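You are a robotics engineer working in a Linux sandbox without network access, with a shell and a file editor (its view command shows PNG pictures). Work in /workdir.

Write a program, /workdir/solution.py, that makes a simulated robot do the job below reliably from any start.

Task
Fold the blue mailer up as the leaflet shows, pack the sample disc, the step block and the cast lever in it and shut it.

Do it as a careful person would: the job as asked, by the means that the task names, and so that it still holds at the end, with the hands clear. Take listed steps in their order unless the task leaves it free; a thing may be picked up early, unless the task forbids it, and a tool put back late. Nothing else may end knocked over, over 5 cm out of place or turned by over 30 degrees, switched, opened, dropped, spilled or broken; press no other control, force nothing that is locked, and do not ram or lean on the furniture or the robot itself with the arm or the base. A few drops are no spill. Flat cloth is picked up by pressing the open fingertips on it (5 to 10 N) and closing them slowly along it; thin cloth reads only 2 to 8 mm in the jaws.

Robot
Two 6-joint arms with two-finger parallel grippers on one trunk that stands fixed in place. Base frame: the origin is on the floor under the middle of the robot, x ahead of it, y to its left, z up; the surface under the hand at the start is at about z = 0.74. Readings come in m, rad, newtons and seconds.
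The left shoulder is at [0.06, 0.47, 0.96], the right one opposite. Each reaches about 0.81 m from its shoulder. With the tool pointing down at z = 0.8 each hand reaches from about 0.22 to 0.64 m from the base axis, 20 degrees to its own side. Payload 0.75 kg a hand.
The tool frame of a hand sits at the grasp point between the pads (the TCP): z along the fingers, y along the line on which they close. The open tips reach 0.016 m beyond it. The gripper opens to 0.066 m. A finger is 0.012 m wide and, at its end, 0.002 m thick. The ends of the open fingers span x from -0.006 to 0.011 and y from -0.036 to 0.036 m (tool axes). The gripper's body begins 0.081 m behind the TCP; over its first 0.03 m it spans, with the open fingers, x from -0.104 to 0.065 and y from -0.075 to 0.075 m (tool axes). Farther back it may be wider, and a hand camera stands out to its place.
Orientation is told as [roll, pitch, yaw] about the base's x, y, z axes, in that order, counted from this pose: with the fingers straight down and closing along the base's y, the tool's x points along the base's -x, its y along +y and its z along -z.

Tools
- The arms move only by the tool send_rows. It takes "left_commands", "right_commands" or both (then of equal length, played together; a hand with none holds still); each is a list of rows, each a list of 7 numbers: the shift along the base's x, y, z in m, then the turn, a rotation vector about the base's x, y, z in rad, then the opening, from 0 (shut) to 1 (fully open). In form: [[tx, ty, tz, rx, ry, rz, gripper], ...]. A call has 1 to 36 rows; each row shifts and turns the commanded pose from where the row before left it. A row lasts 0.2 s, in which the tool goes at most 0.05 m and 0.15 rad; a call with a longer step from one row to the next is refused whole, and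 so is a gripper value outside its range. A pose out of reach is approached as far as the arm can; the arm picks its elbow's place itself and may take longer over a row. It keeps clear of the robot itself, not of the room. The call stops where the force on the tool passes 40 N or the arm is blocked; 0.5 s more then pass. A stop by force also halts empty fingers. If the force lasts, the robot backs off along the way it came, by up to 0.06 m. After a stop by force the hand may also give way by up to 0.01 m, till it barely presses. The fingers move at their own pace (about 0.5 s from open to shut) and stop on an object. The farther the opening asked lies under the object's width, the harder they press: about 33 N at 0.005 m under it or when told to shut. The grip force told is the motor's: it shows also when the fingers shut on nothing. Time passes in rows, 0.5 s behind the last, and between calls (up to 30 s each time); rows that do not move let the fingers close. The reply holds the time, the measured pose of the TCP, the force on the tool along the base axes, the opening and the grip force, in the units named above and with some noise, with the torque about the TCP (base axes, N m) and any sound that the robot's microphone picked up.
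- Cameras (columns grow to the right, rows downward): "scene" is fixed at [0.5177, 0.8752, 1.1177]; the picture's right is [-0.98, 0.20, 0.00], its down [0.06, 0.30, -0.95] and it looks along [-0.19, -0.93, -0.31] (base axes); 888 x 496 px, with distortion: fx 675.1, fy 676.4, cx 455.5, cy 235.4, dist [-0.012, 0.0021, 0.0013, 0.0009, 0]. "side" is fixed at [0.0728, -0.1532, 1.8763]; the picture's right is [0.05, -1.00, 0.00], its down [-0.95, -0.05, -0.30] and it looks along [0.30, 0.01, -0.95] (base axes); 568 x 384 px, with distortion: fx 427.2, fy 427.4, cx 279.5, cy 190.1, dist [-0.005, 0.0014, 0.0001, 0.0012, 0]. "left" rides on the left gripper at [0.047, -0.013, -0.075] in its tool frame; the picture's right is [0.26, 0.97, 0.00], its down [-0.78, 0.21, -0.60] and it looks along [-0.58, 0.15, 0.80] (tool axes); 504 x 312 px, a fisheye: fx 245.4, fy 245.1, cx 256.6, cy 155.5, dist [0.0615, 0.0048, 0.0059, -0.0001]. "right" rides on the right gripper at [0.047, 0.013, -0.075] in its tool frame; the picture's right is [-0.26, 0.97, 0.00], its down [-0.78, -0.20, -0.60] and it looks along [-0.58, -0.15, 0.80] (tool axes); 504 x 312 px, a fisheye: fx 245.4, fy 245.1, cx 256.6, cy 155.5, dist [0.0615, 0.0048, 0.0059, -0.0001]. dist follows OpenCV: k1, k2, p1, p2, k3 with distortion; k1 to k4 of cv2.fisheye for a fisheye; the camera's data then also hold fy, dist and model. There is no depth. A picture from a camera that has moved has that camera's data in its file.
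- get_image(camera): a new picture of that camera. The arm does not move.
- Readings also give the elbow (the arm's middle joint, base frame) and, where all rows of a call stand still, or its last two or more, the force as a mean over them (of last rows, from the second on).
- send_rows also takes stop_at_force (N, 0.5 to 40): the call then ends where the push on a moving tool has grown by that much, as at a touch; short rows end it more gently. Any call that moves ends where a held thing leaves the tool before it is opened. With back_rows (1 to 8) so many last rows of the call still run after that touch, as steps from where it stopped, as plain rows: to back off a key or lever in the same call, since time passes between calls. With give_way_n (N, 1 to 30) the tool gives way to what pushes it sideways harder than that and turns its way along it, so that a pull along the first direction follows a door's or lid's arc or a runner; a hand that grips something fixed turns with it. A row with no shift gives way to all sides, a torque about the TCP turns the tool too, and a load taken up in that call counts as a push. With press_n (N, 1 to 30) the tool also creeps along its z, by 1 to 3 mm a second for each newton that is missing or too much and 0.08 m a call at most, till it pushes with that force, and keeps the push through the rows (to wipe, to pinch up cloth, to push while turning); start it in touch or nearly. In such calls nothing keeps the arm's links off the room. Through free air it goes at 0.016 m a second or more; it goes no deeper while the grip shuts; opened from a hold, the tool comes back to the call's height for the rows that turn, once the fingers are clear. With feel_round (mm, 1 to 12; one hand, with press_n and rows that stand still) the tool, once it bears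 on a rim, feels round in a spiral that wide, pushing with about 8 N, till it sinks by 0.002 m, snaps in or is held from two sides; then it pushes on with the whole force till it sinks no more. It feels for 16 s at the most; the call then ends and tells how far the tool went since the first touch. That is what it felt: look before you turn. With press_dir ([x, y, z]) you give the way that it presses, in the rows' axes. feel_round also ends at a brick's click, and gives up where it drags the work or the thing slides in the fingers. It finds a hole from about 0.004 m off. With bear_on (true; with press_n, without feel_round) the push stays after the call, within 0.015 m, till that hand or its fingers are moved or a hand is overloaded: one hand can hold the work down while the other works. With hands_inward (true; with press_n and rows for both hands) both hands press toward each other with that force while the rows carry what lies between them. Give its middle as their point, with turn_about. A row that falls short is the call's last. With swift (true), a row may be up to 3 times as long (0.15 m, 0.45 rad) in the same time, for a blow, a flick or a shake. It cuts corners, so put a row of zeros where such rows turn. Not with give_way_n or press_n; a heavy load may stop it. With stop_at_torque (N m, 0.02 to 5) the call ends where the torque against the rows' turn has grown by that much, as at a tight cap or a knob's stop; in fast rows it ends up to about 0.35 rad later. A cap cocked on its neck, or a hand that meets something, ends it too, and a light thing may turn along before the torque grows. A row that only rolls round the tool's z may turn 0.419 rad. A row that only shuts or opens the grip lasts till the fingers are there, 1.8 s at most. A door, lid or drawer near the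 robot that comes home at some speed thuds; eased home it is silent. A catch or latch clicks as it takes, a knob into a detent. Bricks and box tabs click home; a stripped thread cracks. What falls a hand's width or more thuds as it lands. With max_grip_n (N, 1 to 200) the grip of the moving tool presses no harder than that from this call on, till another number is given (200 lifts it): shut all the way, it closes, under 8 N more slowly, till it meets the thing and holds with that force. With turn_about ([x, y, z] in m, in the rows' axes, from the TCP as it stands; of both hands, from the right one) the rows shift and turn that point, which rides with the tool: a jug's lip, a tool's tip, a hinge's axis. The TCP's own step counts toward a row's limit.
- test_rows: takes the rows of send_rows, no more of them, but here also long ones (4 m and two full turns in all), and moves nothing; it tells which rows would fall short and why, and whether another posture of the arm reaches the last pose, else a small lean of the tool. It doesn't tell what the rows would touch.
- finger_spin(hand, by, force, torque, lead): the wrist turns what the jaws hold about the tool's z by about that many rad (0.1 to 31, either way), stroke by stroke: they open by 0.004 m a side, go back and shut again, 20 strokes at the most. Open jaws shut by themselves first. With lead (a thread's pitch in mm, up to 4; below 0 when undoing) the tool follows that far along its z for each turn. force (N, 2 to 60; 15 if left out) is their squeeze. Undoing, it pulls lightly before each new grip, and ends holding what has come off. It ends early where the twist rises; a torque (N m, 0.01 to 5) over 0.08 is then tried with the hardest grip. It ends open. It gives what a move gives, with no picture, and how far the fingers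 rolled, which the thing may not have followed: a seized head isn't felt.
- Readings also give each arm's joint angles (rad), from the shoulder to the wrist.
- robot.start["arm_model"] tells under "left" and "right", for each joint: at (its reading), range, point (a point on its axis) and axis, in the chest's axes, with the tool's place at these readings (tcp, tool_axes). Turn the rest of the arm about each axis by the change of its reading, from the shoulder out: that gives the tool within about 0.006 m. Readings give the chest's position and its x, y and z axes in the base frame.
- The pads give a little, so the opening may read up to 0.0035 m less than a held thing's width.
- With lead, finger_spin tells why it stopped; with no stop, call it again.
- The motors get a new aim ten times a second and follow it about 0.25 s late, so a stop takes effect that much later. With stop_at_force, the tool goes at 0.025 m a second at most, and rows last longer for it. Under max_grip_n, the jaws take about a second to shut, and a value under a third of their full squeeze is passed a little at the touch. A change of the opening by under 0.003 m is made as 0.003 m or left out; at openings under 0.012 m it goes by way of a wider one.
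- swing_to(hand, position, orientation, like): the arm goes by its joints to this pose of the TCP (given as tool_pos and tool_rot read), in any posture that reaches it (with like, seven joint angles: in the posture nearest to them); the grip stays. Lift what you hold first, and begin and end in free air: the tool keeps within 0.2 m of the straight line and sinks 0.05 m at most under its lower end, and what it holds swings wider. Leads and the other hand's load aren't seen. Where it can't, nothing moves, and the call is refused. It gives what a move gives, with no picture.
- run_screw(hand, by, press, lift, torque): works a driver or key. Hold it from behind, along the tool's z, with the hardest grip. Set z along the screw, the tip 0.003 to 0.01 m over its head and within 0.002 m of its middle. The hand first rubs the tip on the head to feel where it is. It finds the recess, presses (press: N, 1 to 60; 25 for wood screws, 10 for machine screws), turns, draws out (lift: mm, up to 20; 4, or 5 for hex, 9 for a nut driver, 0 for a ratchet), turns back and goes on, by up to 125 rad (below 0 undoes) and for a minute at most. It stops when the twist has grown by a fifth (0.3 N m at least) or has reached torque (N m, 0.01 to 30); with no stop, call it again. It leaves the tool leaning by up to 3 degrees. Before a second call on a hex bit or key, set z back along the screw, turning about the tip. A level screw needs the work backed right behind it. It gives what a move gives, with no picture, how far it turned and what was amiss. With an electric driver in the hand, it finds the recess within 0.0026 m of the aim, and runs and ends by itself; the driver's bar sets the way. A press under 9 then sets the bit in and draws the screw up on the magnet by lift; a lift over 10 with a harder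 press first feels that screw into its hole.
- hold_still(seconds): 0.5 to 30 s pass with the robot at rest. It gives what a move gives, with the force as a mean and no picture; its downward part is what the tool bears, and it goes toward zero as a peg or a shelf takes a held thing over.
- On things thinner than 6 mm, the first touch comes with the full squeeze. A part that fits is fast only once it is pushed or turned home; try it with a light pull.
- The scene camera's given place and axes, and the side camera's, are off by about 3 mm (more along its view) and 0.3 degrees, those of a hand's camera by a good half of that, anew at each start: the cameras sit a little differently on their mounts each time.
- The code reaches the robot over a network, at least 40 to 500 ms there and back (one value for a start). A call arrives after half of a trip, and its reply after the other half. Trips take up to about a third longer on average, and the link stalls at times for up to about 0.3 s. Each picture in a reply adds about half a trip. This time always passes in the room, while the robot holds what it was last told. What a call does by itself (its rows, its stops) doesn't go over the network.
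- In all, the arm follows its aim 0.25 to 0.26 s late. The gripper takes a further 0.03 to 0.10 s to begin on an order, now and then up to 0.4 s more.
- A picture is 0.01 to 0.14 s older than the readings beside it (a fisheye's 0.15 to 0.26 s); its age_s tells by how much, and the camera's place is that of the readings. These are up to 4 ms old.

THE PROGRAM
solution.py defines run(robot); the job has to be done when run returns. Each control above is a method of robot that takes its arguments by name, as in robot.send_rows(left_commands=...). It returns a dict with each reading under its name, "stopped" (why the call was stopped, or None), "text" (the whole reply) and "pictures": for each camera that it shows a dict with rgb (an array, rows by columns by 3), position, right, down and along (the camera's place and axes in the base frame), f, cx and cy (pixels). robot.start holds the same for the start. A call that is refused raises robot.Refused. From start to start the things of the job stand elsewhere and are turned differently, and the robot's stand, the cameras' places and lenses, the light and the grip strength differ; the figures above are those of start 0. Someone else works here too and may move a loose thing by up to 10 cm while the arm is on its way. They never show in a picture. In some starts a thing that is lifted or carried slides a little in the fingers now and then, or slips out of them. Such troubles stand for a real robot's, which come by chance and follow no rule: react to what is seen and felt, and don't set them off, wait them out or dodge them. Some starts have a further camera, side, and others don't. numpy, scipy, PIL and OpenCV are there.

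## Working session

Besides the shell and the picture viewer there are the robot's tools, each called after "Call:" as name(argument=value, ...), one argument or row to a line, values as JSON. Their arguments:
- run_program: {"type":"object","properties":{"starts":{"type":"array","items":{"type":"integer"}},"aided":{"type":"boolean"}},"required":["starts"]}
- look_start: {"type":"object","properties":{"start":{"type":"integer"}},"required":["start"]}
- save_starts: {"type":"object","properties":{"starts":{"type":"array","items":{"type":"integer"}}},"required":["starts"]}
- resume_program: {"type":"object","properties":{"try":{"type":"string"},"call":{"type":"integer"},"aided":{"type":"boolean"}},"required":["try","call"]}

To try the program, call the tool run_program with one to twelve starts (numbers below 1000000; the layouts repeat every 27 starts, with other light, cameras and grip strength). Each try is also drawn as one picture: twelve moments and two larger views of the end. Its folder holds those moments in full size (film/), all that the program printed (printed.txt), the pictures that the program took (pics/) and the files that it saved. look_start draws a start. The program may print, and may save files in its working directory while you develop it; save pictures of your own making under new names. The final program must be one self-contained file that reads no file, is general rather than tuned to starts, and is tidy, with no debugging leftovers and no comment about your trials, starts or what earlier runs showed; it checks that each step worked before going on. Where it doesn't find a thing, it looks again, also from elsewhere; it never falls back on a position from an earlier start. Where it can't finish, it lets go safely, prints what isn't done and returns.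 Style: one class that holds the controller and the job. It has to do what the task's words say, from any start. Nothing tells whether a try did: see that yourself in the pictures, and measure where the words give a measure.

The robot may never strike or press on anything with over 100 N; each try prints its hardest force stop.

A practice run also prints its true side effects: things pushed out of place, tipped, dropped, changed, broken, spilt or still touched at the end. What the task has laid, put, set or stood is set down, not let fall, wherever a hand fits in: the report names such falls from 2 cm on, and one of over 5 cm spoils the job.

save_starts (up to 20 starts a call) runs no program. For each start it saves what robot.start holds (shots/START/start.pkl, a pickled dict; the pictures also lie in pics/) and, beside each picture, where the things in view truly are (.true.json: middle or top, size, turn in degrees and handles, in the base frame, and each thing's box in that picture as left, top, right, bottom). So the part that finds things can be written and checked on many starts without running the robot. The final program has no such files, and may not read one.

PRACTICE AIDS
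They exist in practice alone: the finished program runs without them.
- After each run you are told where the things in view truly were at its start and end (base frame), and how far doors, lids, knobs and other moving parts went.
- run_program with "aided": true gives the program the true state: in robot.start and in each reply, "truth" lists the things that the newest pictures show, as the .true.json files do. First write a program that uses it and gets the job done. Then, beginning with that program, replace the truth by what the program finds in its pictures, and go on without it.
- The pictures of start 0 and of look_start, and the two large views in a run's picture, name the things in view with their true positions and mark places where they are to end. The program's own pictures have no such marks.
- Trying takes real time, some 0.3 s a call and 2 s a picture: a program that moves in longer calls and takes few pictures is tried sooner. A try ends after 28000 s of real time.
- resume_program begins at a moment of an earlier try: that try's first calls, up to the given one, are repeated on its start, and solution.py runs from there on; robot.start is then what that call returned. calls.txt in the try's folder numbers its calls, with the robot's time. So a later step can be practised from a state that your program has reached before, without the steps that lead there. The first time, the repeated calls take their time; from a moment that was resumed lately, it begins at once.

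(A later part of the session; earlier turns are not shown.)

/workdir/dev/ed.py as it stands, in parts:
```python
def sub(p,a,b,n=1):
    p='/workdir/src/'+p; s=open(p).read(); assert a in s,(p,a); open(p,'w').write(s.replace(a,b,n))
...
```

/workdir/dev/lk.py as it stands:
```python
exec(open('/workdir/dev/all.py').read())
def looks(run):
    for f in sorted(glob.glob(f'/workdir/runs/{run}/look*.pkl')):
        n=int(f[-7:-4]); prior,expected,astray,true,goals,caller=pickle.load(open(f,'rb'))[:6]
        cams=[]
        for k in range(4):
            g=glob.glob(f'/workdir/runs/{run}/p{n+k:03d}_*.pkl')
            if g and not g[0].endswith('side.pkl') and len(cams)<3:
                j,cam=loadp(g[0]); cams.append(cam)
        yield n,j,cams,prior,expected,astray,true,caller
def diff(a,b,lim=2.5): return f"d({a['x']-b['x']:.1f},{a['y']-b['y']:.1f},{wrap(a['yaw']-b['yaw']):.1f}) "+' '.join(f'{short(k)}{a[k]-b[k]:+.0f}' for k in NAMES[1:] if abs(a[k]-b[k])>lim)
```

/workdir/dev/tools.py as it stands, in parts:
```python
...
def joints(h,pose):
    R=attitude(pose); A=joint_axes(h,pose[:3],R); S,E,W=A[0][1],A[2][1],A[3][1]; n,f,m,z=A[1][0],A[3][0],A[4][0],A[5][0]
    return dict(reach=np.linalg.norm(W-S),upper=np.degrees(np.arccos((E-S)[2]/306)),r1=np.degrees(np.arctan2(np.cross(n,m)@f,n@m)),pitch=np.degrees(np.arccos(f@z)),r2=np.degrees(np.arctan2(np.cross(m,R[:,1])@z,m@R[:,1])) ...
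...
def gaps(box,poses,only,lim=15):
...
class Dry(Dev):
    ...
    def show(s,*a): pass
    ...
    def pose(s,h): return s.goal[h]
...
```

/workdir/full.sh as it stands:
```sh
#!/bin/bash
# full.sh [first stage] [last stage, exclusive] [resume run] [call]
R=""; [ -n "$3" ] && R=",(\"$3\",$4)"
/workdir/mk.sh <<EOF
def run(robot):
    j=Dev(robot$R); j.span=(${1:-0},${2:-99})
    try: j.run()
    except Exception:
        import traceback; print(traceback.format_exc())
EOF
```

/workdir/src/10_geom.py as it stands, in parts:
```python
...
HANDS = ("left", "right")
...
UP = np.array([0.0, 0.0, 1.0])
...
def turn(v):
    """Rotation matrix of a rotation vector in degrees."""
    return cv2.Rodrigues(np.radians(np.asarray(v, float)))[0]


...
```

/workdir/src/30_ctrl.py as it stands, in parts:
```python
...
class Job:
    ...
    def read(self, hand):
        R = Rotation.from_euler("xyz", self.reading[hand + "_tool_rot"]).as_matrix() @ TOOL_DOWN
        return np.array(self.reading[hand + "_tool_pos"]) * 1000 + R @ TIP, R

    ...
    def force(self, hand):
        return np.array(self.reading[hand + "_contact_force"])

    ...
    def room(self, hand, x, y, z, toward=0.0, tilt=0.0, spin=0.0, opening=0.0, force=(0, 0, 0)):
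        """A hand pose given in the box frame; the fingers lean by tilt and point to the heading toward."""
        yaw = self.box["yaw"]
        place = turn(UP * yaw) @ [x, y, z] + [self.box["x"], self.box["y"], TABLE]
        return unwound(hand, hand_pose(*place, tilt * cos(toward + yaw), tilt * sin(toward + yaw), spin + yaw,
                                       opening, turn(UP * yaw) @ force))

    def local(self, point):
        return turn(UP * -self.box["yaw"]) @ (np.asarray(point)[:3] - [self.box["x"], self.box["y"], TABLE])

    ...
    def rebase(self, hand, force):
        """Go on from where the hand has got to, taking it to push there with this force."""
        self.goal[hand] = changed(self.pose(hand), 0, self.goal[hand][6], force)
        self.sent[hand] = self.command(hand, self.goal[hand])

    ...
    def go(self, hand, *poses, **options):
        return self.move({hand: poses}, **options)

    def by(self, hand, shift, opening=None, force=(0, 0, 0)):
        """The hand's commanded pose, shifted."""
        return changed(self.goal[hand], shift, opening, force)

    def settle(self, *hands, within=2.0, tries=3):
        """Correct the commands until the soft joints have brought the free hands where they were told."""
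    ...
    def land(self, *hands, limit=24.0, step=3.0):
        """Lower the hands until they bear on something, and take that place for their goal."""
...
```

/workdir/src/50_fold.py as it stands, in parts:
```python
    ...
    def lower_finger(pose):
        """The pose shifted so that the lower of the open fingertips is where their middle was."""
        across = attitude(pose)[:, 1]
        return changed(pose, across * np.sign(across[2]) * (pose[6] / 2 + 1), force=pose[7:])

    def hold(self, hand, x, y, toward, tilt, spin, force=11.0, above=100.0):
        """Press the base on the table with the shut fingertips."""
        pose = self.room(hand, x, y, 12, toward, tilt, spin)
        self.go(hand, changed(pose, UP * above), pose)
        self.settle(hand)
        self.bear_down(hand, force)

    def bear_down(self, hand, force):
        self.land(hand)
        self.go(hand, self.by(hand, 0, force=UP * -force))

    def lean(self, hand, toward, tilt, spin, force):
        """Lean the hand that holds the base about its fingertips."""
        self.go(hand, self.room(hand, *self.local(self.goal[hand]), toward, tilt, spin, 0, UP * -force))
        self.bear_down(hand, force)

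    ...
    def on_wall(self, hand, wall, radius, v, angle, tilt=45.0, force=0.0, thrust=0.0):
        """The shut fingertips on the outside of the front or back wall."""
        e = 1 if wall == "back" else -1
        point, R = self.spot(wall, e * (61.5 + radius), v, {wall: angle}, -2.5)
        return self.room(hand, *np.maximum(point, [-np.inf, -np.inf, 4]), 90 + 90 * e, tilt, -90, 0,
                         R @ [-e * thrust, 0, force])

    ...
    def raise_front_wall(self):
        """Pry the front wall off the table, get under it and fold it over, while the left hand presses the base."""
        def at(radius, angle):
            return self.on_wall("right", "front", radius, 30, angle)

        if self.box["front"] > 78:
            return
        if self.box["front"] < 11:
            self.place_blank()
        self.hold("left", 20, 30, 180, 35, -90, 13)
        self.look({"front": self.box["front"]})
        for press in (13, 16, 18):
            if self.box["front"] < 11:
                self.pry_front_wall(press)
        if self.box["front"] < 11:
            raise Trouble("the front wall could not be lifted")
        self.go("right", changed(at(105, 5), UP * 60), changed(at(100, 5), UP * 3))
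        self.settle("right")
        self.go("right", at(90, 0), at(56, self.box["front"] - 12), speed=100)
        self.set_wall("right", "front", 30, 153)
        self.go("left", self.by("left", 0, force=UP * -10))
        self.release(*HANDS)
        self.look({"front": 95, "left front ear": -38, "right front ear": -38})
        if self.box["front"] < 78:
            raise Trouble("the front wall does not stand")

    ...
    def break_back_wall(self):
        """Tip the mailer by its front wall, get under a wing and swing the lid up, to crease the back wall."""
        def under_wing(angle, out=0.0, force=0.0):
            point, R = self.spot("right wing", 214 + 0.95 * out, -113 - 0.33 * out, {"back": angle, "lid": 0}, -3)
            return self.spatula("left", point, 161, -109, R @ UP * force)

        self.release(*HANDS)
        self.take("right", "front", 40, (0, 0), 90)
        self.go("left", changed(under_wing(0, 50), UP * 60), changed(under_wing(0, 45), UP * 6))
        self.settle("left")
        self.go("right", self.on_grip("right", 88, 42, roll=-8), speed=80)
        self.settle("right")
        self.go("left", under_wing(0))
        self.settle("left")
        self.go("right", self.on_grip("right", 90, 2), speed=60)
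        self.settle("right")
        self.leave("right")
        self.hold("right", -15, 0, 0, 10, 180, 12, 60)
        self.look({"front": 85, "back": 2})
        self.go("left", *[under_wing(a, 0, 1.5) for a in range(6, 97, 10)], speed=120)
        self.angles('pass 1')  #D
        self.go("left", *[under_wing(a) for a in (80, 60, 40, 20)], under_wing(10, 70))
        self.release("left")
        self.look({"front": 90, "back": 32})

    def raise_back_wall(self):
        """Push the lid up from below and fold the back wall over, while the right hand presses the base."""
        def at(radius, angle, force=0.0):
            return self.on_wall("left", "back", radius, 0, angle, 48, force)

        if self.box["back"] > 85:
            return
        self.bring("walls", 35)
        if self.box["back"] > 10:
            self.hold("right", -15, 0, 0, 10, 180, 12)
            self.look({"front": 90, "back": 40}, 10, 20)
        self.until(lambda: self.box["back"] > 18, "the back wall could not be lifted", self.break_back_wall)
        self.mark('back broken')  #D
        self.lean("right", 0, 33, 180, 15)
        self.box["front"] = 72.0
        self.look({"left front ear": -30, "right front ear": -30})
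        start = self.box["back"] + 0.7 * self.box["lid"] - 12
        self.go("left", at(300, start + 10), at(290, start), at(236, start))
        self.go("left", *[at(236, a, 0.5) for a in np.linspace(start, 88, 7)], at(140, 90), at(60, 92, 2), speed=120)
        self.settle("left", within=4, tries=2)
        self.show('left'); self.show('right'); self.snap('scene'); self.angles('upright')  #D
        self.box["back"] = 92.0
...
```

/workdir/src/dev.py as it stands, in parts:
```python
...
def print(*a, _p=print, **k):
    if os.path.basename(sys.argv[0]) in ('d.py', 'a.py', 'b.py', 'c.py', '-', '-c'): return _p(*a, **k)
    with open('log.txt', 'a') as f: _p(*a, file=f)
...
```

```bash
cd /workdir; sed -i 's/self.hold("left", 20, 30, 180, 35, -90, 13)/self.hold("left", 20, 30, 180, 45, -90, 13)/' src/50_fold.py; cat > /tmp/a.py <<'EOF'
exec(open('/workdir/dev/ev.py').read())
for t in (35,45,48):
    j=Dry(380,45,85); p=j.room('left',20,30,3,180,t,-90); print(t,{k:round(v) for k,v in joints('left',p).items()},gaps(j.box,{'left':p,'right':j.on_wall('right','front',57,30,153,35)},'left',40))
EOF
python3 /tmp/a.py; ./full.sh
```

```text
35 {'reach': 417, 'upper': 50, 'r1': -64, 'pitch': 30, 'r2': 18} {'f/base': np.float64(-0.6603646545265747), 'f/back': np.float64(20.79683595146929), 'f/table': np.float64(2.139635247520035), 'f/O.f+1': np.float64(34.26762490036489), 'f/O.f-1': np.float64(35.29006292002738), 'rail/back': np.float64(33.152798873818284), 'rail/lid': np.float64(32.788978428700446), 'rail/table': np.float64(35.58888018727016), 'rail/O.rail': np.float64(26.688351959747827)}
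45 {'reach': 403, 'upper': 52, 'r1': -86, 'pitch': 36, 'r2': 42} {'f/base': np.float64(-0.8606601717797275), 'f/back': np.float64(14.368826648921388), 'f/table': np.float64(1.939339755280903), 'f/O.f+1': np.float64(37.265625361970855), 'f/O.f-1': np.float64(38.08195012043033), 'rail/back': np.float64(15.060069998013795), 'rail/lid': np.float64(12.220797028615543), 'rail/table': np.float64(15.020781389549551)}
48 {'reach': 400, 'upper': 52, 'r1': -91, 'pitch': 39, 'r2': 47} {'f/base': np.float64(-0.9147172382160988), 'f/back': np.float64(12.337776423916628), 'f/table': np.float64(1.885282694775421), 'f/O.f+1': np.float64(37.939278690860895), 'f/O.f-1': np.float64(38.688627127421334), 'rail/back': np.float64(10.86768110545699), 'rail/lid': np.float64(5.950137548495572), 'rail/table': np.float64(8.750132955557461)}
```

Call:
run_program(
  starts=[1017,1020,1021,2012,2022,2026],
  aided=true,
)

```text
start 1017: the program ran to its end; ended at 1211 s after 750 calls; force stops 1, the hardest at 40 N; side effects: none; picture: runs/098_start1017/film.png
truly, at the start (base frame, m): blue mailer middle [0.246, -0.04, 0.741], turned -83.0 degrees; sample disc middle [0.382, 0.257, 0.748], turned 67.0 degrees; blue mailer inside top [0.25, -0.039, 0.743], turned -83.0 degrees; step block middle [0.394, 0.407, 0.748], turned -105.0 degrees; cast lever middle [0.532, -0.318, 0.748], turned 172.0 degrees; blue mailer back wall middle [0.342, -0.028, 0.741], turned to -0.0 degrees (shut 90.0, open 0.0); blue mailer right back ear middle [0.355, -0.15, 0.741], turned to 0.0 degrees (shut 90.0, open 0.0); blue mailer right outer wall middle [0.263, -0.172, 0.741], turned to 0.0 degrees (shut 90.0, open 0.0); blue mailer lid middle [0.435, -0.017, 0.741], turned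 to -0.0 degrees (shut 90.0, open 0.0); blue mailer right lid wing middle [0.45, -0.129, 0.741], turned to 0.0 degrees (shut 90.0, open 0.0); blue mailer right wall top middle [0.267, -0.209, 0.741], turned to 0.0 degrees (shut 90.0, open 0.0); blue mailer right inner wall middle [0.272, -0.246, 0.741], turned to 0.0 degrees (shut 90.0, open 0.0); blue mailer left back ear middle [0.325, 0.093, 0.741], turned to 0.0 degrees (shut 90.0, open 0.0); blue mailer front wall middle [0.151, -0.052, 0.741], turned to 0.0 degrees (shut 90.0, open 0.0); blue mailer right front ear middle [0.167, -0.173, 0.741], turned to -0.0 degrees (shut 90.0, open 0.0); blue mailer left lid wing middle [0.422, 0.095, 0.741], turned to 0.0 degrees (shut 90.0, open 0.0)
truly, at the end (base frame, m): blue mailer middle [0.326, -0.054, 0.741], turned -77.0 degrees; sample disc middle [0.317, -0.061, 0.751], turned -147.0 degrees; step block middle [0.326, -0.009, 0.751], turned -166.0 degrees; blue mailer right wall top middle [0.348, -0.146, 0.811], turned to 80.6 degrees (shut 90.0, open 0.0); blue mailer right outer wall middle [0.349, -0.149, 0.776], turned to 89.7 degrees (shut 90.0, open 0.0); blue mailer right inner wall middle [0.347, -0.143, 0.778], turned to 98.7 degrees (shut 90.0, open 0.0); blue mailer right lid wing middle [0.346, -0.135, 0.783], turned to 98.0 degrees (shut 90.0, open 0.0); blue mailer lid middle [0.326, -0.054, 0.808], turned to 91.1 degrees (shut 90.0, open 0.0); blue mailer front wall middle [0.266, -0.068, 0.776], turned to 89.3 degrees (shut 90.0, open 0.0); blue mailer tuck flap middle [0.269, -0.067, 0.775], turned to 88.5 degrees (shut 90.0, open 0.0); blue mailer left wall top middle [0.304, 0.039, 0.811], turned to 81.1 degrees (shut 90.0, open 0.0); blue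 mailer left outer wall middle [0.304, 0.042, 0.776], turned to 89.7 degrees (shut 90.0, open 0.0); blue mailer back wall middle [0.385, -0.04, 0.776], turned to 91.1 degrees (shut 90.0, open 0.0); blue mailer left inner wall middle [0.305, 0.035, 0.778], turned to 98.2 degrees (shut 90.0, open 0.0); blue mailer left lid wing middle [0.308, 0.028, 0.783], turned to 97.3 degrees (shut 90.0, open 0.0); leaflet middle [0.7, -0.393, 0.873], turned -89.0 degrees
truly, parts that move: blue mailer back wall turns from 90 (shut) to 0 (open) degrees: -0 at the start, -0 to 161.9 on the way, 91.1 at the end; blue mailer right back ear turns from 90 (shut) to 0 (open) degrees: 0 at the start, -77.2 to 153.8 on the way, 89.6 at the end; blue mailer right outer wall turns from 90 (shut) to 0 (open) degrees: 0 at the start, 0 to 90.3 on the way, 89.7 at the end; blue mailer lid turns from 90 (shut) to 0 (open) degrees: -0 at the start, -46.6 to 91.2 on the way, 91.1 at the end; blue mailer right lid wing turns from 90 (shut) to 0 (open) degrees: 0 at the start, 0 to 170 on the way, 98 at the end; blue mailer right wall top turns from 90 (shut) to 0 (open) degrees: 0 at the start, -0.1 to 98.6 on the way, 80.6 at the end; blue mailer right inner wall turns from 90 (shut) to 0 (open) degrees: 0 at the start, -0.1 to 109.3 on the way, 98.7 at the end; blue mailer left back ear turns from 90 (shut) to 0 (open) degrees: 0 at the start, -77.2 to 157.3 on the way, 89.6 at the end

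start 1020: the program ran to its end; ended at 1119 s after 691 calls; force stops 0; side effects: none; picture: runs/098_start1020/film.png
truly, at the start (base frame, m): blue mailer middle [0.251, 0.001, 0.741], turned -85.0 degrees; sample disc middle [0.585, 0.093, 0.748], turned 167.0 degrees; blue mailer inside top [0.255, 0.001, 0.743], turned -85.0 degrees; step block middle [0.534, 0.245, 0.748], turned -126.0 degrees; cast lever middle [0.438, -0.425, 0.748], turned -168.0 degrees; blue mailer right back ear middle [0.356, -0.113, 0.741], turned to 0.0 degrees (shut 90.0, open 0.0); blue mailer right lid wing middle [0.451, -0.095, 0.741], turned to 0.0 degrees (shut 90.0, open 0.0); blue mailer right wall top middle [0.266, -0.17, 0.741], turned to 0.0 degrees (shut 90.0, open 0.0); blue mailer right inner wall middle [0.269, -0.207, 0.741], turned to 0.0 degrees (shut 90.0, open 0.0); blue mailer right outer wall middle [0.263, -0.132, 0.741], turned to 0.0 degrees (shut 90.0, open 0.0); blue mailer left back ear middle [0.334, 0.131, 0.741], turned to 0.0 degrees (shut 90.0, open 0.0); blue mailer left lid wing middle [0.431, 0.13, 0.741], turned to 0.0 degrees (shut 90.0, open 0.0); blue mailer back wall middle [0.347, 0.009, 0.741], turned to -0.0 degrees (shut 90.0, open 0.0); blue mailer left wall top middle [0.236, 0.171, 0.741], turned to 0.0 degrees (shut 90.0, open 0.0); blue mailer left inner wall middle [0.233, 0.208, 0.741], turned to 0.0 degrees (shut 90.0, open 0.0); blue mailer left outer wall middle [0.239, 0.133, 0.741], turned to 0.0 degrees (shut 90.0, open 0.0)
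truly, at the end (base frame, m): blue mailer middle [0.328, -0.061, 0.741], turned -76.0 degrees; sample disc middle [0.312, -0.063, 0.751], turned -134.0 degrees; cast lever middle [0.347, -0.108, 0.751], turned 16.0 degrees; blue mailer right wall top middle [0.35, -0.153, 0.811], turned to 81.5 degrees (shut 90.0, open 0.0); blue mailer right outer wall middle [0.351, -0.157, 0.776], turned to 89.7 degrees (shut 90.0, open 0.0); blue mailer right inner wall middle [0.349, -0.15, 0.778], turned to 97.8 degrees (shut 90.0, open 0.0); blue mailer right lid wing middle [0.348, -0.142, 0.783], turned to 97.4 degrees (shut 90.0, open 0.0); blue mailer lid middle [0.328, -0.061, 0.808], turned to 91.4 degrees (shut 90.0, open 0.0); blue mailer front wall middle [0.267, -0.076, 0.776], turned to 89.4 degrees (shut 90.0, open 0.0); blue mailer tuck flap middle [0.27, -0.075, 0.775], turned to 88.3 degrees (shut 90.0, open 0.0); blue mailer left wall top middle [0.305, 0.032, 0.811], turned to 80.8 degrees (shut 90.0, open 0.0); blue mailer back wall middle [0.387, -0.047, 0.776], turned to 90.8 degrees (shut 90.0, open 0.0); blue mailer left outer wall middle [0.304, 0.035, 0.776], turned to 89.7 degrees (shut 90.0, open 0.0); blue mailer left inner wall middle [0.306, 0.028, 0.778], turned to 98.5 degrees (shut 90.0, open 0.0); blue mailer left lid wing middle [0.309, 0.02, 0.783], turned to 97.9 degrees (shut 90.0, open 0.0); leaflet middle [0.682, -0.427, 0.873], turned -97.0 degrees
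truly, parts that move: blue mailer right back ear turns from 90 (shut) to 0 (open) degrees: 0 at the start, -76.5 to 155.8 on the way, 89.6 at the end; blue mailer right lid wing turns from 90 (shut) to 0 (open) degrees: 0 at the start, 0 to 169.1 on the way, 97.4 at the end; blue mailer right wall top turns from 90 (shut) to 0 (open) degrees: 0 at the start, -0.1 to 98.4 on the way, 81.5 at the end; blue mailer right inner wall turns from 90 (shut) to 0 (open) degrees: 0 at the start, -0.1 to 111.3 on the way, 97.8 at the end; blue mailer right outer wall turns from 90 (shut) to 0 (open) degrees: 0 at the start, 0 to 90.3 on the way, 89.7 at the end; blue mailer left back ear turns from 90 (shut) to 0 (open) degrees: 0 at the start, -76.5 to 150 on the way, 89.6 at the end; blue mailer left lid wing turns from 90 (shut) to 0 (open) degrees: 0 at the start, 0 to 169.7 on the way, 97.9 at the end; blue mailer back wall turns from 90 (shut) to 0 (open) degrees: -0 at the start, -0.1 to 161.7 on the way, 90.8 at the end

start 1021: the program ran to its end; ended at 1211 s after 686 calls; force stops 0; side effects: none; picture: runs/098_start1021/film.png
truly, at the start (base frame, m): blue mailer middle [0.249, 0.016, 0.741], turned -105.0 degrees; sample disc middle [0.426, 0.287, 0.748], turned 23.0 degrees; blue mailer inside top [0.253, 0.015, 0.743], turned -105.0 degrees; step block middle [0.477, 0.386, 0.748], turned -9.0 degrees; cast lever middle [0.452, -0.203, 0.748], turned 61.0 degrees; blue mailer back wall middle [0.342, -0.009, 0.741], turned to -0.0 degrees (shut 90.0, open 0.0); blue mailer right back ear middle [0.308, -0.127, 0.741], turned to 0.0 degrees (shut 90.0, open 0.0); blue mailer lid middle [0.433, -0.034, 0.741], turned to -0.0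 degrees (shut 90.0, open 0.0); blue mailer right lid wing middle [0.404, -0.143, 0.741], turned to 0.0 degrees (shut 90.0, open 0.0); blue mailer right outer wall middle [0.214, -0.113, 0.741], turned to 0.0 degrees (shut 90.0, open 0.0); blue mailer left back ear middle [0.372, 0.11, 0.741], turned to 0.0 degrees (shut 90.0, open 0.0); blue mailer tuck flap middle [0.52, -0.057, 0.741], turned to -0.0 degrees (shut 90.0, open 0.0); blue mailer left lid wing middle [0.462, 0.075, 0.741], turned to 0.0 degrees (shut 90.0, open 0.0); blue mailer right wall top middle [0.204, -0.149, 0.741], turned to 0.0 degrees (shut 90.0, open 0.0); blue mailer left inner wall middle [0.303, 0.217, 0.741], turned to 0.0 degrees (shut 90.0, open 0.0); blue mailer left wall top middle [0.293, 0.181, 0.741], turned to 0.0 degrees (shut 90.0, open 0.0)
truly, at the end (base frame, m): blue mailer middle [0.329, -0.053, 0.741], turned -75.0 degrees; sample disc middle [0.318, -0.056, 0.751], turned 159.0 degrees; blue mailer inside top [0.333, -0.052, 0.743], turned -75.0 degrees; step block middle [0.323, -0.005, 0.751], turned -164.0 degrees; blue mailer right wall top middle [0.354, -0.145, 0.811], turned to 80.4 degrees (shut 90.0, open 0.0); blue mailer right outer wall middle [0.355, -0.148, 0.776], turned to 89.7 degrees (shut 90.0, open 0.0); blue mailer right inner wall middle [0.353, -0.141, 0.778], turned to 98.9 degrees (shut 90.0, open 0.0); blue mailer right lid wing middle [0.352, -0.133, 0.783], turned to 97.8 degrees (shut 90.0, open 0.0); blue mailer lid middle [0.329, -0.053, 0.808], turned to 91.2 degrees (shut 90.0, open 0.0); blue mailer front wall middle [0.269, -0.07, 0.776], turned to 89.4 degrees (shut 90.0, open 0.0); blue mailer tuck flap middle [0.272, -0.069,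 0.775], turned to 88.4 degrees (shut 90.0, open 0.0); leaflet middle [0.645, -0.321, 0.873], turned -93.0 degrees; blue mailer left wall top middle [0.304, 0.039, 0.811], turned to 83.7 degrees (shut 90.0, open 0.0); blue mailer left outer wall middle [0.303, 0.042, 0.776], turned to 89.6 degrees (shut 90.0, open 0.0); blue mailer back wall middle [0.388, -0.037, 0.776], turned to 91.0 degrees (shut 90.0, open 0.0); blue mailer left inner wall middle [0.305, 0.035, 0.777], turned to 95.6 degrees (shut 90.0, open 0.0)
truly, parts that move: blue mailer back wall turns from 90 (shut) to 0 (open) degrees: -0 at the start, -0.1 to 162.1 on the way, 91 at the end; blue mailer right back ear turns from 90 (shut) to 0 (open) degrees: 0 at the start, -77.6 to 158.9 on the way, 89.6 at the end; blue mailer lid turns from 90 (shut) to 0 (open) degrees: -0 at the start, -47.3 to 91.4 on the way, 91.2 at the end; blue mailer right lid wing turns from 90 (shut) to 0 (open) degrees: 0 at the start, 0 to 168.8 on the way, 97.8 at the end; blue mailer right outer wall turns from 90 (shut) to 0 (open) degrees: 0 at the start, -0.1 to 90.3 on the way, 89.7 at the end; blue mailer left back ear turns from 90 (shut) to 0 (open) degrees: 0 at the start, -77.6 to 152.3 on the way, 89.6 at the end; blue mailer tuck flap turns from 90 (shut) to 0 (open) degrees: -0 at the start, -0.8 to 114.8 on the way, 88.4 at the end; blue mailer left lid wing turns from 90 (shut) to 0 (open) degrees: 0 at the start, 0 to 168.1 on the way, 97.4 at the end

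start 2012: the program ran to its end; ended at 1313 s after 685 calls; force stops 0; side effects: none; picture: runs/098_start2012/film.png
truly, at the start (base frame, m): blue mailer middle [0.286, 0.089, 0.741], turned -104.0 degrees; sample disc middle [0.622, 0.295, 0.748], turned 176.0 degrees; blue mailer inside top [0.29, 0.088, 0.743], turned -104.0 degrees; step block middle [0.438, 0.291, 0.748], turned 121.0 degrees; cast lever middle [0.495, -0.226, 0.748], turned 48.0 degrees; blue mailer right back ear middle [0.349, -0.052, 0.741], turned to 0.0 degrees (shut 90.0, open 0.0); blue mailer right outer wall middle [0.254, -0.04, 0.741], turned to 0.0 degrees (shut 90.0, open 0.0); blue mailer right wall top middle [0.245, -0.077, 0.741], turned to 0.0 degrees (shut 90.0, open 0.0); blue mailer right lid wing middle [0.445, -0.066, 0.741], turned to 0.0 degrees (shut 90.0, open 0.0); blue mailer right inner wall middle [0.236, -0.113, 0.741], turned to 0.0 degrees (shut 90.0, open 0.0); blue mailer back wall middle [0.379, 0.066, 0.741], turned to -0.0 degrees (shut 90.0, open 0.0); blue mailer lid middle [0.471, 0.044, 0.741], turned to -0.0 degrees (shut 90.0, open 0.0); blue mailer right front ear middle [0.165, -0.007, 0.741], turned to -0.0 degrees (shut 90.0, open 0.0); blue mailer front wall middle [0.193, 0.112, 0.741], turned to 0.0 degrees (shut 90.0, open 0.0); blue mailer left wall top middle [0.327, 0.255, 0.741], turned to 0.0 degrees (shut 90.0, open 0.0); blue mailer left inner wall middle [0.336, 0.291, 0.741], turned to 0.0 degrees (shut 90.0, open 0.0)
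truly, at the end (base frame, m): blue mailer middle [0.319, -0.058, 0.741], turned -76.0 degrees; step block middle [0.314, -0.01, 0.751], turned -166.0 degrees; cast lever middle [0.339, -0.105, 0.751], turned 11.0 degrees; blue mailer right wall top middle [0.342, -0.151, 0.811], turned to 81.6 degrees (shut 90.0, open 0.0); blue mailer right outer wall middle [0.343, -0.154, 0.776], turned to 89.7 degrees (shut 90.0, open 0.0); blue mailer right inner wall middle [0.341, -0.147, 0.778], turned to 97.8 degrees (shut 90.0, open 0.0); blue mailer right lid wing middle [0.34, -0.139, 0.783], turned to 96.9 degrees (shut 90.0, open 0.0); blue mailer lid middle [0.319, -0.058, 0.808], turned to 91.2 degrees (shut 90.0, open 0.0); blue mailer front wall middle [0.259, -0.073, 0.776], turned to 89.4 degrees (shut 90.0, open 0.0); blue mailer tuck flap middle [0.262, -0.072, 0.775], turned to 88.4 degrees (shut 90.0, open 0.0); blue mailer left wall top middle [0.296, 0.034, 0.811], turned to 83.7 degrees (shut 90.0, open 0.0); blue mailer left outer wall middle [0.295, 0.037, 0.776], turned to 89.6 degrees (shut 90.0, open 0.0); blue mailer back wall middle [0.378, -0.043, 0.776], turned to 91.0 degrees (shut 90.0, open 0.0); blue mailer left inner wall middle [0.297, 0.03, 0.777], turned to 95.7 degrees (shut 90.0, open 0.0); blue mailer left lid wing middle [0.3, 0.023, 0.783], turned to 96.8 degrees (shut 90.0, open 0.0); leaflet middle [0.675, -0.294, 0.873], turned -97.0 degrees
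truly, parts that move: blue mailer right back ear turns from 90 (shut) to 0 (open) degrees: 0 at the start, -76.3 to 152 on the way, 89.6 at the end; blue mailer right outer wall turns from 90 (shut) to 0 (open) degrees: 0 at the start, 0 to 90.3 on the way, 89.7 at the end; blue mailer right wall top turns from 90 (shut) to 0 (open) degrees: 0 at the start, 0 to 98.5 on the way, 81.6 at the end; blue mailer right lid wing turns from 90 (shut) to 0 (open) degrees: 0 at the start, 0 to 167.3 on the way, 96.9 at the end; blue mailer right inner wall turns from 90 (shut) to 0 (open) degrees: 0 at the start, -0.1 to 107.5 on the way, 97.8 at the end; blue mailer back wall turns from 90 (shut) to 0 (open) degrees: -0 at the start, -0 to 161.6 on the way, 91 at the end; blue mailer lid turns from 90 (shut) to 0 (open) degrees: -0 at the start, -45.8 to 91.4 on the way, 91.2 at the end; blue mailer right front ear turns from 90 (shut) to 0 (open) degrees: -0 at the start, -71.4 to 159 on the way, 89.7 at the end

start 2022: the program ran to its end; ended at 1349 s after 696 calls; force stops 0; side effects: none; picture: runs/098_start2022/film.png
truly, at the start (base frame, m): blue mailer middle [0.307, 0.084, 0.741], turned -114.0 degrees; sample disc middle [0.684, 0.147, 0.748], turned -21.0 degrees; blue mailer inside top [0.311, 0.083, 0.743], turned -114.0 degrees; step block middle [0.508, 0.368, 0.748], turned -71.0 degrees; cast lever middle [0.455, -0.259, 0.748], turned 164.0 degrees; blue mailer left inner wall middle [0.392, 0.274, 0.741], turned to 0.0 degrees (shut 90.0, open 0.0); blue mailer left wall top middle [0.377, 0.24, 0.741], turned to 0.0 degrees (shut 90.0, open 0.0); blue mailer left back ear middle [0.443, 0.158, 0.741], turned to 0.0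 degrees (shut 90.0, open 0.0); blue mailer left outer wall middle [0.361, 0.206, 0.741], turned to 0.0 degrees (shut 90.0, open 0.0); blue mailer right back ear middle [0.343, -0.066, 0.741], turned to 0.0 degrees (shut 90.0, open 0.0); blue mailer right outer wall middle [0.253, -0.037, 0.741], turned to 0.0 degrees (shut 90.0, open 0.0); blue mailer right lid wing middle [0.435, -0.096, 0.741], turned to 0.0 degrees (shut 90.0, open 0.0); blue mailer right wall top middle [0.237, -0.072, 0.741], turned to 0.0 degrees (shut 90.0, open 0.0); blue mailer left lid wing middle [0.527, 0.109, 0.741], turned to 0.0 degrees (shut 90.0, open 0.0); blue mailer back wall middle [0.395, 0.045, 0.741], turned to -0.0 degrees (shut 90.0, open 0.0); blue mailer left front ear middle [0.271, 0.235, 0.741], turned to -0.0 degrees (shut 90.0, open 0.0)
truly, at the end (base frame, m): blue mailer middle [0.323, -0.059, 0.741], turned -76.0 degrees; sample disc middle [0.308, -0.059, 0.751], turned 24.0 degrees; blue mailer inside top [0.327, -0.058, 0.743], turned -76.0 degrees; step block middle [0.316, -0.009, 0.751], turned 13.0 degrees; cast lever middle [0.342, -0.107, 0.751], turned -166.0 degrees; blue mailer right wall top middle [0.346, -0.152, 0.811], turned to 81.1 degrees (shut 90.0, open 0.0); blue mailer right outer wall middle [0.346, -0.155, 0.776], turned to 89.7 degrees (shut 90.0, open 0.0); blue mailer right inner wall middle [0.345, -0.148, 0.778], turned to 98.3 degrees (shut 90.0, open 0.0); blue mailer lid middle [0.324, -0.059, 0.808], turned to 91.2 degrees (shut 90.0, open 0.0); blue mailer front wall middle [0.263, -0.074, 0.776], turned to 89.3 degrees (shut 90.0, open 0.0); blue mailer tuck flap middle [0.266, -0.073, 0.775], turned to 88.4 degrees (shut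 90.0, open 0.0); blue mailer left wall top middle [0.301, 0.033, 0.811], turned to 81.9 degrees (shut 90.0, open 0.0); blue mailer back wall middle [0.383, -0.045, 0.776], turned to 91.0 degrees (shut 90.0, open 0.0); blue mailer left outer wall middle [0.3, 0.036, 0.776], turned to 89.7 degrees (shut 90.0, open 0.0); blue mailer left inner wall middle [0.302, 0.03, 0.777], turned to 97.4 degrees (shut 90.0, open 0.0); blue mailer left lid wing middle [0.305, 0.021, 0.783], turned to 99.3 degrees (shut 90.0, open 0.0)
truly, parts that move: blue mailer left inner wall turns from 90 (shut) to 0 (open) degrees: 0 at the start, -0.2 to 110.7 on the way, 97.4 at the end; blue mailer left wall top turns from 90 (shut) to 0 (open) degrees: 0 at the start, -0.1 to 98.8 on the way, 81.9 at the end; blue mailer left back ear turns from 90 (shut) to 0 (open) degrees: 0 at the start, -76.8 to 149 on the way, 89.6 at the end; blue mailer left outer wall turns from 90 (shut) to 0 (open) degrees: 0 at the start, 0 to 90.3 on the way, 89.7 at the end; blue mailer right back ear turns from 90 (shut) to 0 (open) degrees: 0 at the start, -76.8 to 155 on the way, 89.6 at the end; blue mailer right outer wall turns from 90 (shut) to 0 (open) degrees: 0 at the start, 0 to 90.3 on the way, 89.7 at the end; blue mailer right lid wing turns from 90 (shut) to 0 (open) degrees: 0 at the start, 0 to 167.7 on the way, 97.6 at the end; blue mailer right wall top turns from 90 (shut) to 0 (open) degrees: 0 at the start, 0 to 98.4 on the way, 81.1 at the end

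start 2026: the program ran to its end; ended at 1339 s after 715 calls; force stops 0; side effects: none; picture: runs/098_start2026/film.png
truly, at the start (base frame, m): blue mailer middle [0.299, -0.071, 0.741], turned -57.0 degrees; sample disc middle [0.287, 0.283, 0.748], turned 29.0 degrees; blue mailer inside top [0.302, -0.069, 0.743], turned -57.0 degrees; step block middle [0.617, 0.078, 0.748], turned -27.0 degrees; cast lever middle [0.459, -0.33, 0.748], turned 64.0 degrees; blue mailer left lid wing middle [0.396, 0.128, 0.741], turned to 0.0 degrees (shut 90.0, open 0.0); blue mailer right inner wall middle [0.413, -0.245, 0.741], turned to 0.0 degrees (shut 90.0, open 0.0); blue mailer left back ear middle [0.31, 0.083, 0.741], turned to 0.0 degrees (shut 90.0, open 0.0); blue mailer right wall top middle [0.393, -0.214, 0.741], turned to 0.0 degrees (shut 90.0, open 0.0); blue mailer lid middle [0.458, 0.034, 0.741], turned to -0.0 degrees (shut 90.0, open 0.0); blue mailer right outer wall middle [0.372, -0.182, 0.741], turned to 0.0 degrees (shut 90.0, open 0.0); blue mailer tuck flap middle [0.534, 0.083, 0.741], turned to -0.0 degrees (shut 90.0, open 0.0); blue mailer back wall middle [0.379, -0.018, 0.741], turned to -0.0 degrees (shut 90.0, open 0.0); leaflet middle [0.665, -0.473, 0.873], turned -83.0 degrees; blue mailer right back ear middle [0.445, -0.121, 0.741], turned to 0.0 degrees (shut 90.0, open 0.0); blue mailer left outer wall middle [0.226, 0.04, 0.741], turned to 0.0 degrees (shut 90.0, open 0.0)
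truly, at the end (base frame, m): blue mailer middle [0.33, -0.055, 0.741], turned -74.0 degrees; sample disc middle [0.318, -0.058, 0.751], turned 117.0 degrees; blue mailer inside top [0.334, -0.054, 0.743], turned -74.0 degrees; step block middle [0.326, -0.007, 0.751], turned -164.0 degrees; cast lever middle [0.35, -0.103, 0.751], turned -165.0 degrees; blue mailer right wall top middle [0.357, -0.147, 0.811], turned to 80.3 degrees (shut 90.0, open 0.0); blue mailer right outer wall middle [0.358, -0.15, 0.776], turned to 89.7 degrees (shut 90.0, open 0.0); blue mailer right inner wall middle [0.356, -0.143, 0.778], turned to 99.0 degrees (shut 90.0, open 0.0); blue mailer lid middle [0.331, -0.055, 0.808], turned to 91.2 degrees (shut 90.0, open 0.0); blue mailer front wall middle [0.271, -0.072, 0.776], turned to 89.3 degrees (shut 90.0, open 0.0); blue mailer tuck flap middle [0.274, -0.071, 0.775], turned to 88.5 degrees (shut 90.0, open 0.0); blue mailer left wall top middle [0.304, 0.036, 0.811], turned to 80.4 degrees (shut 90.0, open 0.0); blue mailer back wall middle [0.389, -0.038, 0.776], turned to 91.0 degrees (shut 90.0, open 0.0); blue mailer left outer wall middle [0.303, 0.04, 0.776], turned to 89.7 degrees (shut 90.0, open 0.0); blue mailer left inner wall middle [0.305, 0.033, 0.778], turned to 98.9 degrees (shut 90.0, open 0.0); blue mailer left lid wing middle [0.308, 0.026, 0.783], turned to 97.1 degrees (shut 90.0, open 0.0)
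truly, parts that move: blue mailer left lid wing turns from 90 (shut) to 0 (open) degrees: 0 at the start, 0 to 166.9 on the way, 97.1 at the end; blue mailer right inner wall turns from 90 (shut) to 0 (open) degrees: 0 at the start, -0.1 to 110.6 on the way, 99 at the end; blue mailer left back ear turns from 90 (shut) to 0 (open) degrees: 0 at the start, -76.6 to 146.7 on the way, 89.6 at the end; blue mailer right wall top turns from 90 (shut) to 0 (open) degrees: 0 at the start, -0.1 to 98.9 on the way, 80.3 at the end; blue mailer lid turns from 90 (shut) to 0 (open) degrees: -0 at the start, -45.8 to 91.2 on the way, 91.2 at the end; blue mailer right outer wall turns from 90 (shut) to 0 (open) degrees: 0 at the start, 0 to 90.3 on the way, 89.7 at the end; blue mailer tuck flap turns from 90 (shut) to 0 (open) degrees: -0 at the start, -1.2 to 114.8 on the way, 88.5 at the end; blue mailer back wall turns from 90 (shut) to 0 (open) degrees: -0 at the start, -0.1 to 161.7 on the way, 91 at the end
```

```bash
cd /workdir; for s in 1017 1020 1021 2012 2022 2026; do echo == $s; L=runs/098_start$s/log.txt; grep -E "^survey" $L | cut -c1-40; grep -B2 "TROUBLE" $L | grep -v "^ *#" | cut -c1-150; grep -A3 " lift r at" $L | grep -E "TRUE| l at" | cut -c1-110; grep "true parts" $L | tail -n1; grep -E "^(found|spy|in box)" $L | grep -oE "(disc|block|lever) [01]\.[0-9]+" | sort -k2 | head -n 3 | tr '\n' ' '; grep " look " $L | grep -oE " [01]\.[0-9]+ x[123]" | sort | head -n 2 | tr '\n' ' '; echo; done
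```

```text
== 1017
survey 2462 0.94 (256,-42,7.0)  {'left':
raising the front wall: stopped in row 6 (left hand): the force on the tool passed its limit at 40 N (the readings are from after the stop); the comma
==== TROUBLE 178
215  TRUE (378,60,84.0) front=12 tilt 0
215  l at [22.2 25.9  3.2] err [ 0.6 -3.3 -0.1] F [ -5.4   0.3 -11. ] w 0.0
true parts {'disc': ([-19.0, -1.0], 21, 0), 'block': ([2.0, 47.0], 1, 0), 'lever': ([2.0, -46.0], 1, 0)}
lever 0.00 block 0.69 disc 0.71  0.82 x1  0.85 x1 
== 1020
survey 2431 0.94 (251,3,5.3)  {'left': a
178  TRUE (377,41,83.0) front=17 tilt 0
178  l at [23.5 26.9  2.6] err [ 3.5 -4.3 -0.3] F [ -6.9   0.7 -13.6] w 0.0
true parts {'disc': ([-16.0, -3.0], 33, 0), 'block': ([6.0, 44.0], 0, 0), 'lever': ([7.0, -53.0], 2, 0)}
block 0.63 disc 0.64 disc 0.72  0.85 x1  0.86 x1 
== 1021
survey 2340 0.94 (251,14,-15.5)  {'left'
166  TRUE (375,44,82.0) front=18 tilt 0
166  l at [23.2 27.   4.1] err [ 2.9 -4.2 -0.4] F [ -6.2  -1.1 -14.6] w 0.0
true parts {'disc': ([-12.0, 3.0], -36, 0), 'block': ([5.0, 49.0], 1, 0), 'lever': ([12.0, -45.0], 1, 0)}
block 0.65 disc 0.81 lever 0.81  0.83 x1  0.83 x1 
== 2012
survey 2592 0.94 (290,91,-13.5)  {'left'
166  TRUE (368,39,80.0) front=19 tilt 0
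166  l at [21.8 27.2  2.2] err [ 0.7 -3.2 -0.3] F [ -4.9   0.8 -13.1] w 0.0
true parts {'disc': ([-21.0, 0.0], 57, 0), 'block': ([2.0, 47.0], 1, 0), 'lever': ([4.0, -49.0], -3, 0)}
block 0.69 disc 0.76 disc 0.78  0.83 x1  0.85 x1 
== 2022
survey 2534 0.92 (310,84,-24.1)  {'left'
178  TRUE (374,44,81.0) front=16 tilt 0
178  l at [23.4 26.9  1.4] err [ 2.  -5.  -0.3] F [ -6.6   1.1 -12.7] w 0.0
true parts {'disc': ([-17.0, 5.0], 10, 0), 'block': ([1.0, 51.0], 0, 0), 'lever': ([4.0, -48.0], 0, 0)}
block 0.54 block 0.60 disc 0.66  0.79 x1  0.82 x1 
== 2026
survey 2470 0.93 (297,-74,33.0)  {'left'
188  TRUE (379,51,83.0) front=13 tilt 0
188  l at [20.8 25.8  3.4] err [ 1.2 -4.5 -0.4] F [ -4.3   1.1 -10.7] w 0.0
true parts {'disc': ([-10.0, 3.0], -78, 0), 'block': ([10.0, 49.0], 0, 0), 'lever': ([9.0, -48.0], -1, 0)}
block 0.66 block 0.71 disc 0.77  0.83 x1  0.84 x1 
```

```bash
cd /workdir; cat > /tmp/a.py <<'EOF'
exec(open('/workdir/dev/ev.py').read())
for run,rng in (('098_start1017',range(172,181)),('098_start1017',range(210,217)),('092_start178',range(207,213))):
    st=pickle.load(open(f'/workdir/runs/{run}/state.pkl','rb'))
    for n in rng:
        if n not in st: continue
        j=Dev.__new__(Dev); j.__dict__.update(pickle.loads(st[n]))
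        R=turn(UP*-j.box['yaw']); t=j.truth['blue mailer']
        print(n,'%.1f'%j.reading['t'],'L',j.local(j.pose('left')),'F',R@-j.force('left'),'| R',j.local(j.lower_finger(j.pose('right'))*2-j.pose('right')*1 if 0 else 2*j.pose('right')-j.lower_finger(j.pose('right'))),'F',R@-j.force('right'),np.array(t['centre'])*1000,t['tilt'],j.truth.get('front wall',{}).get('now'))
    print()
EOF
python3 /tmp/a.py; grep -n "#" runs/098_start1017/log.txt | head
```

```text
172 256.5 L [20.  28.5  3.1] F [ -5.7  -3.5 -20.1] | R [-138.    24.3    5.7] F [ 0.6 -1.3 -1.1] [371.  48. 741.] 0 0.0
173 257.3 L [20.  28.5  3.1] F [ -4.2  -4.3 -20.7] | R [-138.9   24.9    1.4] F [ 2.5  0.1 -1.7] [371.  48. 741.] 0 0.0
174 258.1 L [20.  28.5  3.1] F [ -4.4  -4.1 -19.1] | R [-138.6   24.9   -0.1] F [ 1.9 -0.4 -3.5] [371.  48. 741.] 0 0.0
175 258.9 L [20.  28.4  3. ] F [ -4.2  -3.4 -19.9] | R [-137.3   24.5    0. ] F [  8.   -4.1 -11.2] [371.  48. 741.] 0 0.0
176 260.5 L [20.1 28.5  3. ] F [ -4.1  -2.4 -20.1] | R [-131.    37.3    0.2] F [ 8.2  4.4 -5.5] [371.  48. 741.] 0 0.0
177 261.3 L [20.2 28.4  2.9] F [-10.   -3.9 -21.4] | R [-131.1   37.6    0.2] F [ 8.3  3.  -4.5] [371.  48. 741.] 0 0.0
178 263.0 L [21.  25.4  3.7] F [ 1.   0.7 -0.2] | R [-126.2   30.5    4.6] F [-0.9  1.3  0.1] [374.  52. 741.] 0 1.2
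179 264.4 L [17.8 26.7  8. ] F [ 0.5 -0.4 -3.8] | R [-127.1   30.6    4.3] F [-1.   1.2 -0.2] [374.  53. 741.] 0 1.2
180 265.5 L [48.6 27.6 29.2] F [1.2 2.9 2.9] | R [-151.4   32.5   33. ] F [-2.3  1.   2.4] [373.  54. 741.] 0 1.1

210 298.3 L [20.9 28.6  3.3] F [ -3.2  -4.4 -14. ] | R [-137.5   24.8    3.7] F [-0.3  0.4 -1.1] [375.  52. 741.] 0 1.1
211 299.1 L [20.9 28.6  3.3] F [ -3.1  -2.6 -13.3] | R [-138.5   25.8   -0. ] F [ 2.8 -2.4 -4.9] [375.  52. 741.] 0 1.1
212 299.9 L [20.9 28.5  3.2] F [ -3.4  -3.1 -13.2] | R [-138.4   25.7   -0. ] F [  9.8  -4.9 -12.7] [375.  52. 741.] 0 1.1
213 301.6 L [20.9 28.6  3.2] F [ -4.1  -3.5 -16.2] | R [-131.1   33.2    0. ] F [ 6.8  6.9 -3.3] [375.  52. 741.] 0 0.7
214 302.4 L [21.1 28.6  3.2] F [ -9.   -3.3 -16.9] | R [-131.2   33.5    0. ] F [ 6.3  5.7 -1.9] [375.  52. 741.] 0 0.7
215 306.0 L [22.2 25.9  3.2] F [ -5.4   0.3 -11. ] | R [-80.9  46.7  63.3] F [ 2.5 -1.7 -0.1] [378.  60. 741.] 0 11.5
216 306.9 L [22.1 26.1  3.2] F [ 1.9  1.2 -9.3] | R [-80.8  46.6  63.2] F [ 3.  -2.1  0.4] [378.  60. 741.] 0 11.5

207 326.9 L [18.4 27.1  2.3] F [ -4.3  -2.8 -17.1] | R [-134.8   24.4    0.6] F [ 1.3 -1.  -1.7] [377.  45. 741.] 0 0.0
208 327.8 L [18.4 27.1  2.3] F [ -3.5  -2.9 -16.3] | R [-133.6   22.9    0.6] F [ 2.8 -1.6 -4.2] [377.  45. 741.] 0 0.0
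209 329.5 L [19.1 26.8  2.4] F [ -5.   -2.8 -18.9] | R [-132.1   28.5    0.7] F [  9.6   5.7 -11.8] [377.  45. 741.] 0 0.1
210 330.4 L [19.  26.8  2.3] F [-10.3  -6.  -19.1] | R [-132.    29.     0.6] F [  9.6   5.7 -11.8] [377.  46. 741.] 0 0.1
211 333.5 L [17.2 25.1  5.5] F [ 0.6 -0.3 -0.3] | R [-121.    28.8   30. ] F [-0.2  0.4 -0.3] [379.  50. 741.] 0 5.8
212 335.0 L [16.3 25.5  6.6] F [ 1.  -0.4 -3.7] | R [-121.8   27.7   29.5] F [-1.8  0.  -1.4] [379.  50. 741.] 0 5.8

32:   # 178 ['stopped in row 6 (left hand): the force on the tool passed its limit at 40 N (the readings are from after the stop); the commanded pose is now the measured one']
101:   # 409 ['heard: click, click']
136:   # 495 ['heard: click, click']
206:   # 728 ['stopped in row 2 (right hand): the held thing left the tool; the commanded pose is now the measured one']
209:   # 731 ['stopped in row 1 (right hand): the held thing left the tool; the commanded pose is now the measured one']
```

```bash
cd /workdir; cat > /tmp/a.py <<'EOF'
exec(open('/workdir/dev/ev.py').read())
res={}
for d in sorted(glob.glob('/workdir/runs/088_*')+glob.glob('/workdir/runs/092_*')+glob.glob('/workdir/runs/098_*')):
    st=pickle.load(open(d+'/state.pkl','rb')); last={h:0 for h in HANDS}; S={n:pickle.loads(st[n]) for n in sorted(st) if n<420}
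    for n,s in S.items():
        for h in HANDS:
            f=round(-s['goal'][h][9],1) if abs(s['goal'][h][7:9]).max()<.01 else last[h]
            if f!=last[h] and f in(12,13,15) and n+1 in S and s['goal'][h][6]==0 and abs(S[n+1]['goal'][h][9]+f)<.01:
                res.setdefault((h,f),[]).append(round(s['reading'][h+'_contact_force'][2]))
            last[h]=f
for k,v in res.items(): print(k,sorted(v))
EOF
python3 /tmp/a.py; grep -h -A2 "MARK back broken" runs/09[28]_*/log.txt | grep -c . ; for L in runs/09[28]_*/log.txt; do grep -A4 "MARK back broken" $L | grep -E " r at" | grep -oE "F \[.*\]" | tr '\n' ' '; grep -A9 "MARK back broken" $L | grep -E "upright|alone" | grep -oE "TRUE \([-0-9,.]*\)|tilt [0-9]+" | tr '\n' ' '; echo; done
```

```text
('right', np.float64(12.0)) [10, 12, 12, 12, 13, 13, 14, 14, 14, 15, 15, 15, 15, 16, 16, 16, 18, 18]
('right', np.float64(15.0)) [14, 15, 16, 16, 16, 17, 17, 17, 17, 17, 18, 18, 18, 18, 18, 18, 18, 19]
('left', np.float64(13.0)) [13, 13, 13, 13, 13, 14, 14, 14, 14, 14, 15, 16, 16, 16, 16, 19]
47
F [  4.1  -2.6 -21.5] TRUE (369,37,79.0) tilt 0 TRUE (369,33,78.0) tilt 0 
F [  1.6   0.2 -16.8] TRUE (380,46,86.0) tilt 0 TRUE (381,42,86.0) tilt 0 
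F [  2.9  -3.  -19. ] TRUE (381,48,83.0) tilt 0 TRUE (382,43,83.0) tilt 0 
F [  2.3  -2.2 -18.8] TRUE (379,51,84.0) tilt 0 TRUE (379,47,84.0) tilt 0 
F [ -0.   -0.4 -16.7] TRUE (384,63,83.0) tilt 0 TRUE (384,58,82.0) tilt 0 
F [  2.4  -0.8 -19.8] TRUE (385,49,82.0) tilt 0 TRUE (386,44,82.0) tilt 0 
F [  0.2  -1.2 -17.9] TRUE (380,62,85.0) tilt 0 TRUE (380,58,84.0) tilt 0 
F [  2.8  -1.1 -16.9] TRUE (376,39,83.0) tilt 0 TRUE (376,35,83.0) tilt 0 
F [  1.   -0.3 -18. ] TRUE (375,42,81.0) tilt 0 TRUE (375,38,81.0) tilt 0 
F [  3.3  -1.8 -18.1] TRUE (365,34,79.0) tilt 0 TRUE (365,31,79.0) tilt 0 
TRUE (373,39,80.0) tilt 0 
F [  2.5  -1.3 -18. ] TRUE (382,52,84.0) tilt 0 TRUE (383,48,84.0) tilt 0 
```

```bash
cd /workdir; cat > /tmp/b.py <<'EOF'
exec(open('/workdir/dev/ed.py').read())
G,M,P,C,S,F,K,H='10_geom.py','20_model.py','25_parts.py','30_ctrl.py','40_steps.py','50_fold.py','55_pack.py','60_shut.py'
sub(F,'''    def bear_down(self, hand, force):
        self.land(hand)
        self.go(hand, self.by(hand, 0, force=UP * -force))
''','''    def bear_down(self, hand, force):
        """Press down with this force, corrected once by what is felt."""
        self.land(hand)
        self.go(hand, self.by(hand, 0, force=UP * -force), rest=2)
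        self.rebase(hand, UP * -self.force(hand)[2])
        self.go(hand, self.by(hand, 0, force=UP * -force))
        self.show(hand, 'bears')  #D
''')
sub(F,'spin, force=11.0, above=100.0):','spin, above=100.0):')
sub(F,'''        self.settle(hand)
        self.bear_down(hand, force)

    def bear_down''','''        self.settle(hand)
        self.bear_down(hand, 14)

    def bear_down''')
sub(F,'self.hold("left", 20, 30, 180, 45, -90, 13)','self.hold("left", 20, 30, 180, 45, -90)')
sub(F,'for press in (13, 16, 18):','for press in (14, 16, 18):')
sub(F,'self.hold("right", -15, 0, 0, 10, 180, 12, 60)','self.hold("right", -15, 0, 0, 10, 180, 60)')
sub(F,'self.hold("right", -15, 0, 0, 10, 180, 12)','self.hold("right", -15, 0, 0, 10, 180)')
sub(F,'self.lean("right", 0, 33, 180, 15)','self.lean("right", 0, 33, 180, 17)')
EOF
python3 /tmp/b.py; grep -n "self.hold(\|self.lean(" src/*.py; ./final.sh; python3 /tmp/c.py; python3 -c "
print([(s,s%27) for s in (1024,1025,1000,1001,1002,1003)])"
```

```text
src/50_fold.py:147:        self.hold("left", 20, 30, 180, 45, -90)
src/50_fold.py:214:        self.hold("right", -15, 0, 0, 10, 180, 60)
src/50_fold.py:231:            self.hold("right", -15, 0, 0, 10, 180)
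src/50_fold.py:235:        self.lean("right", 0, 33, 180, 17)
 1581  9842 80889 /workdir/solution.py
undefined set()
undefined attrs set()
long lines []
['                print(f"{name}: {trouble}")', '            print("Not done: " + ", ".join(stage[0] for stage in stages))']
[(1024, 25), (1025, 26), (1000, 1), (1001, 2), (1002, 3), (1003, 4)]
```

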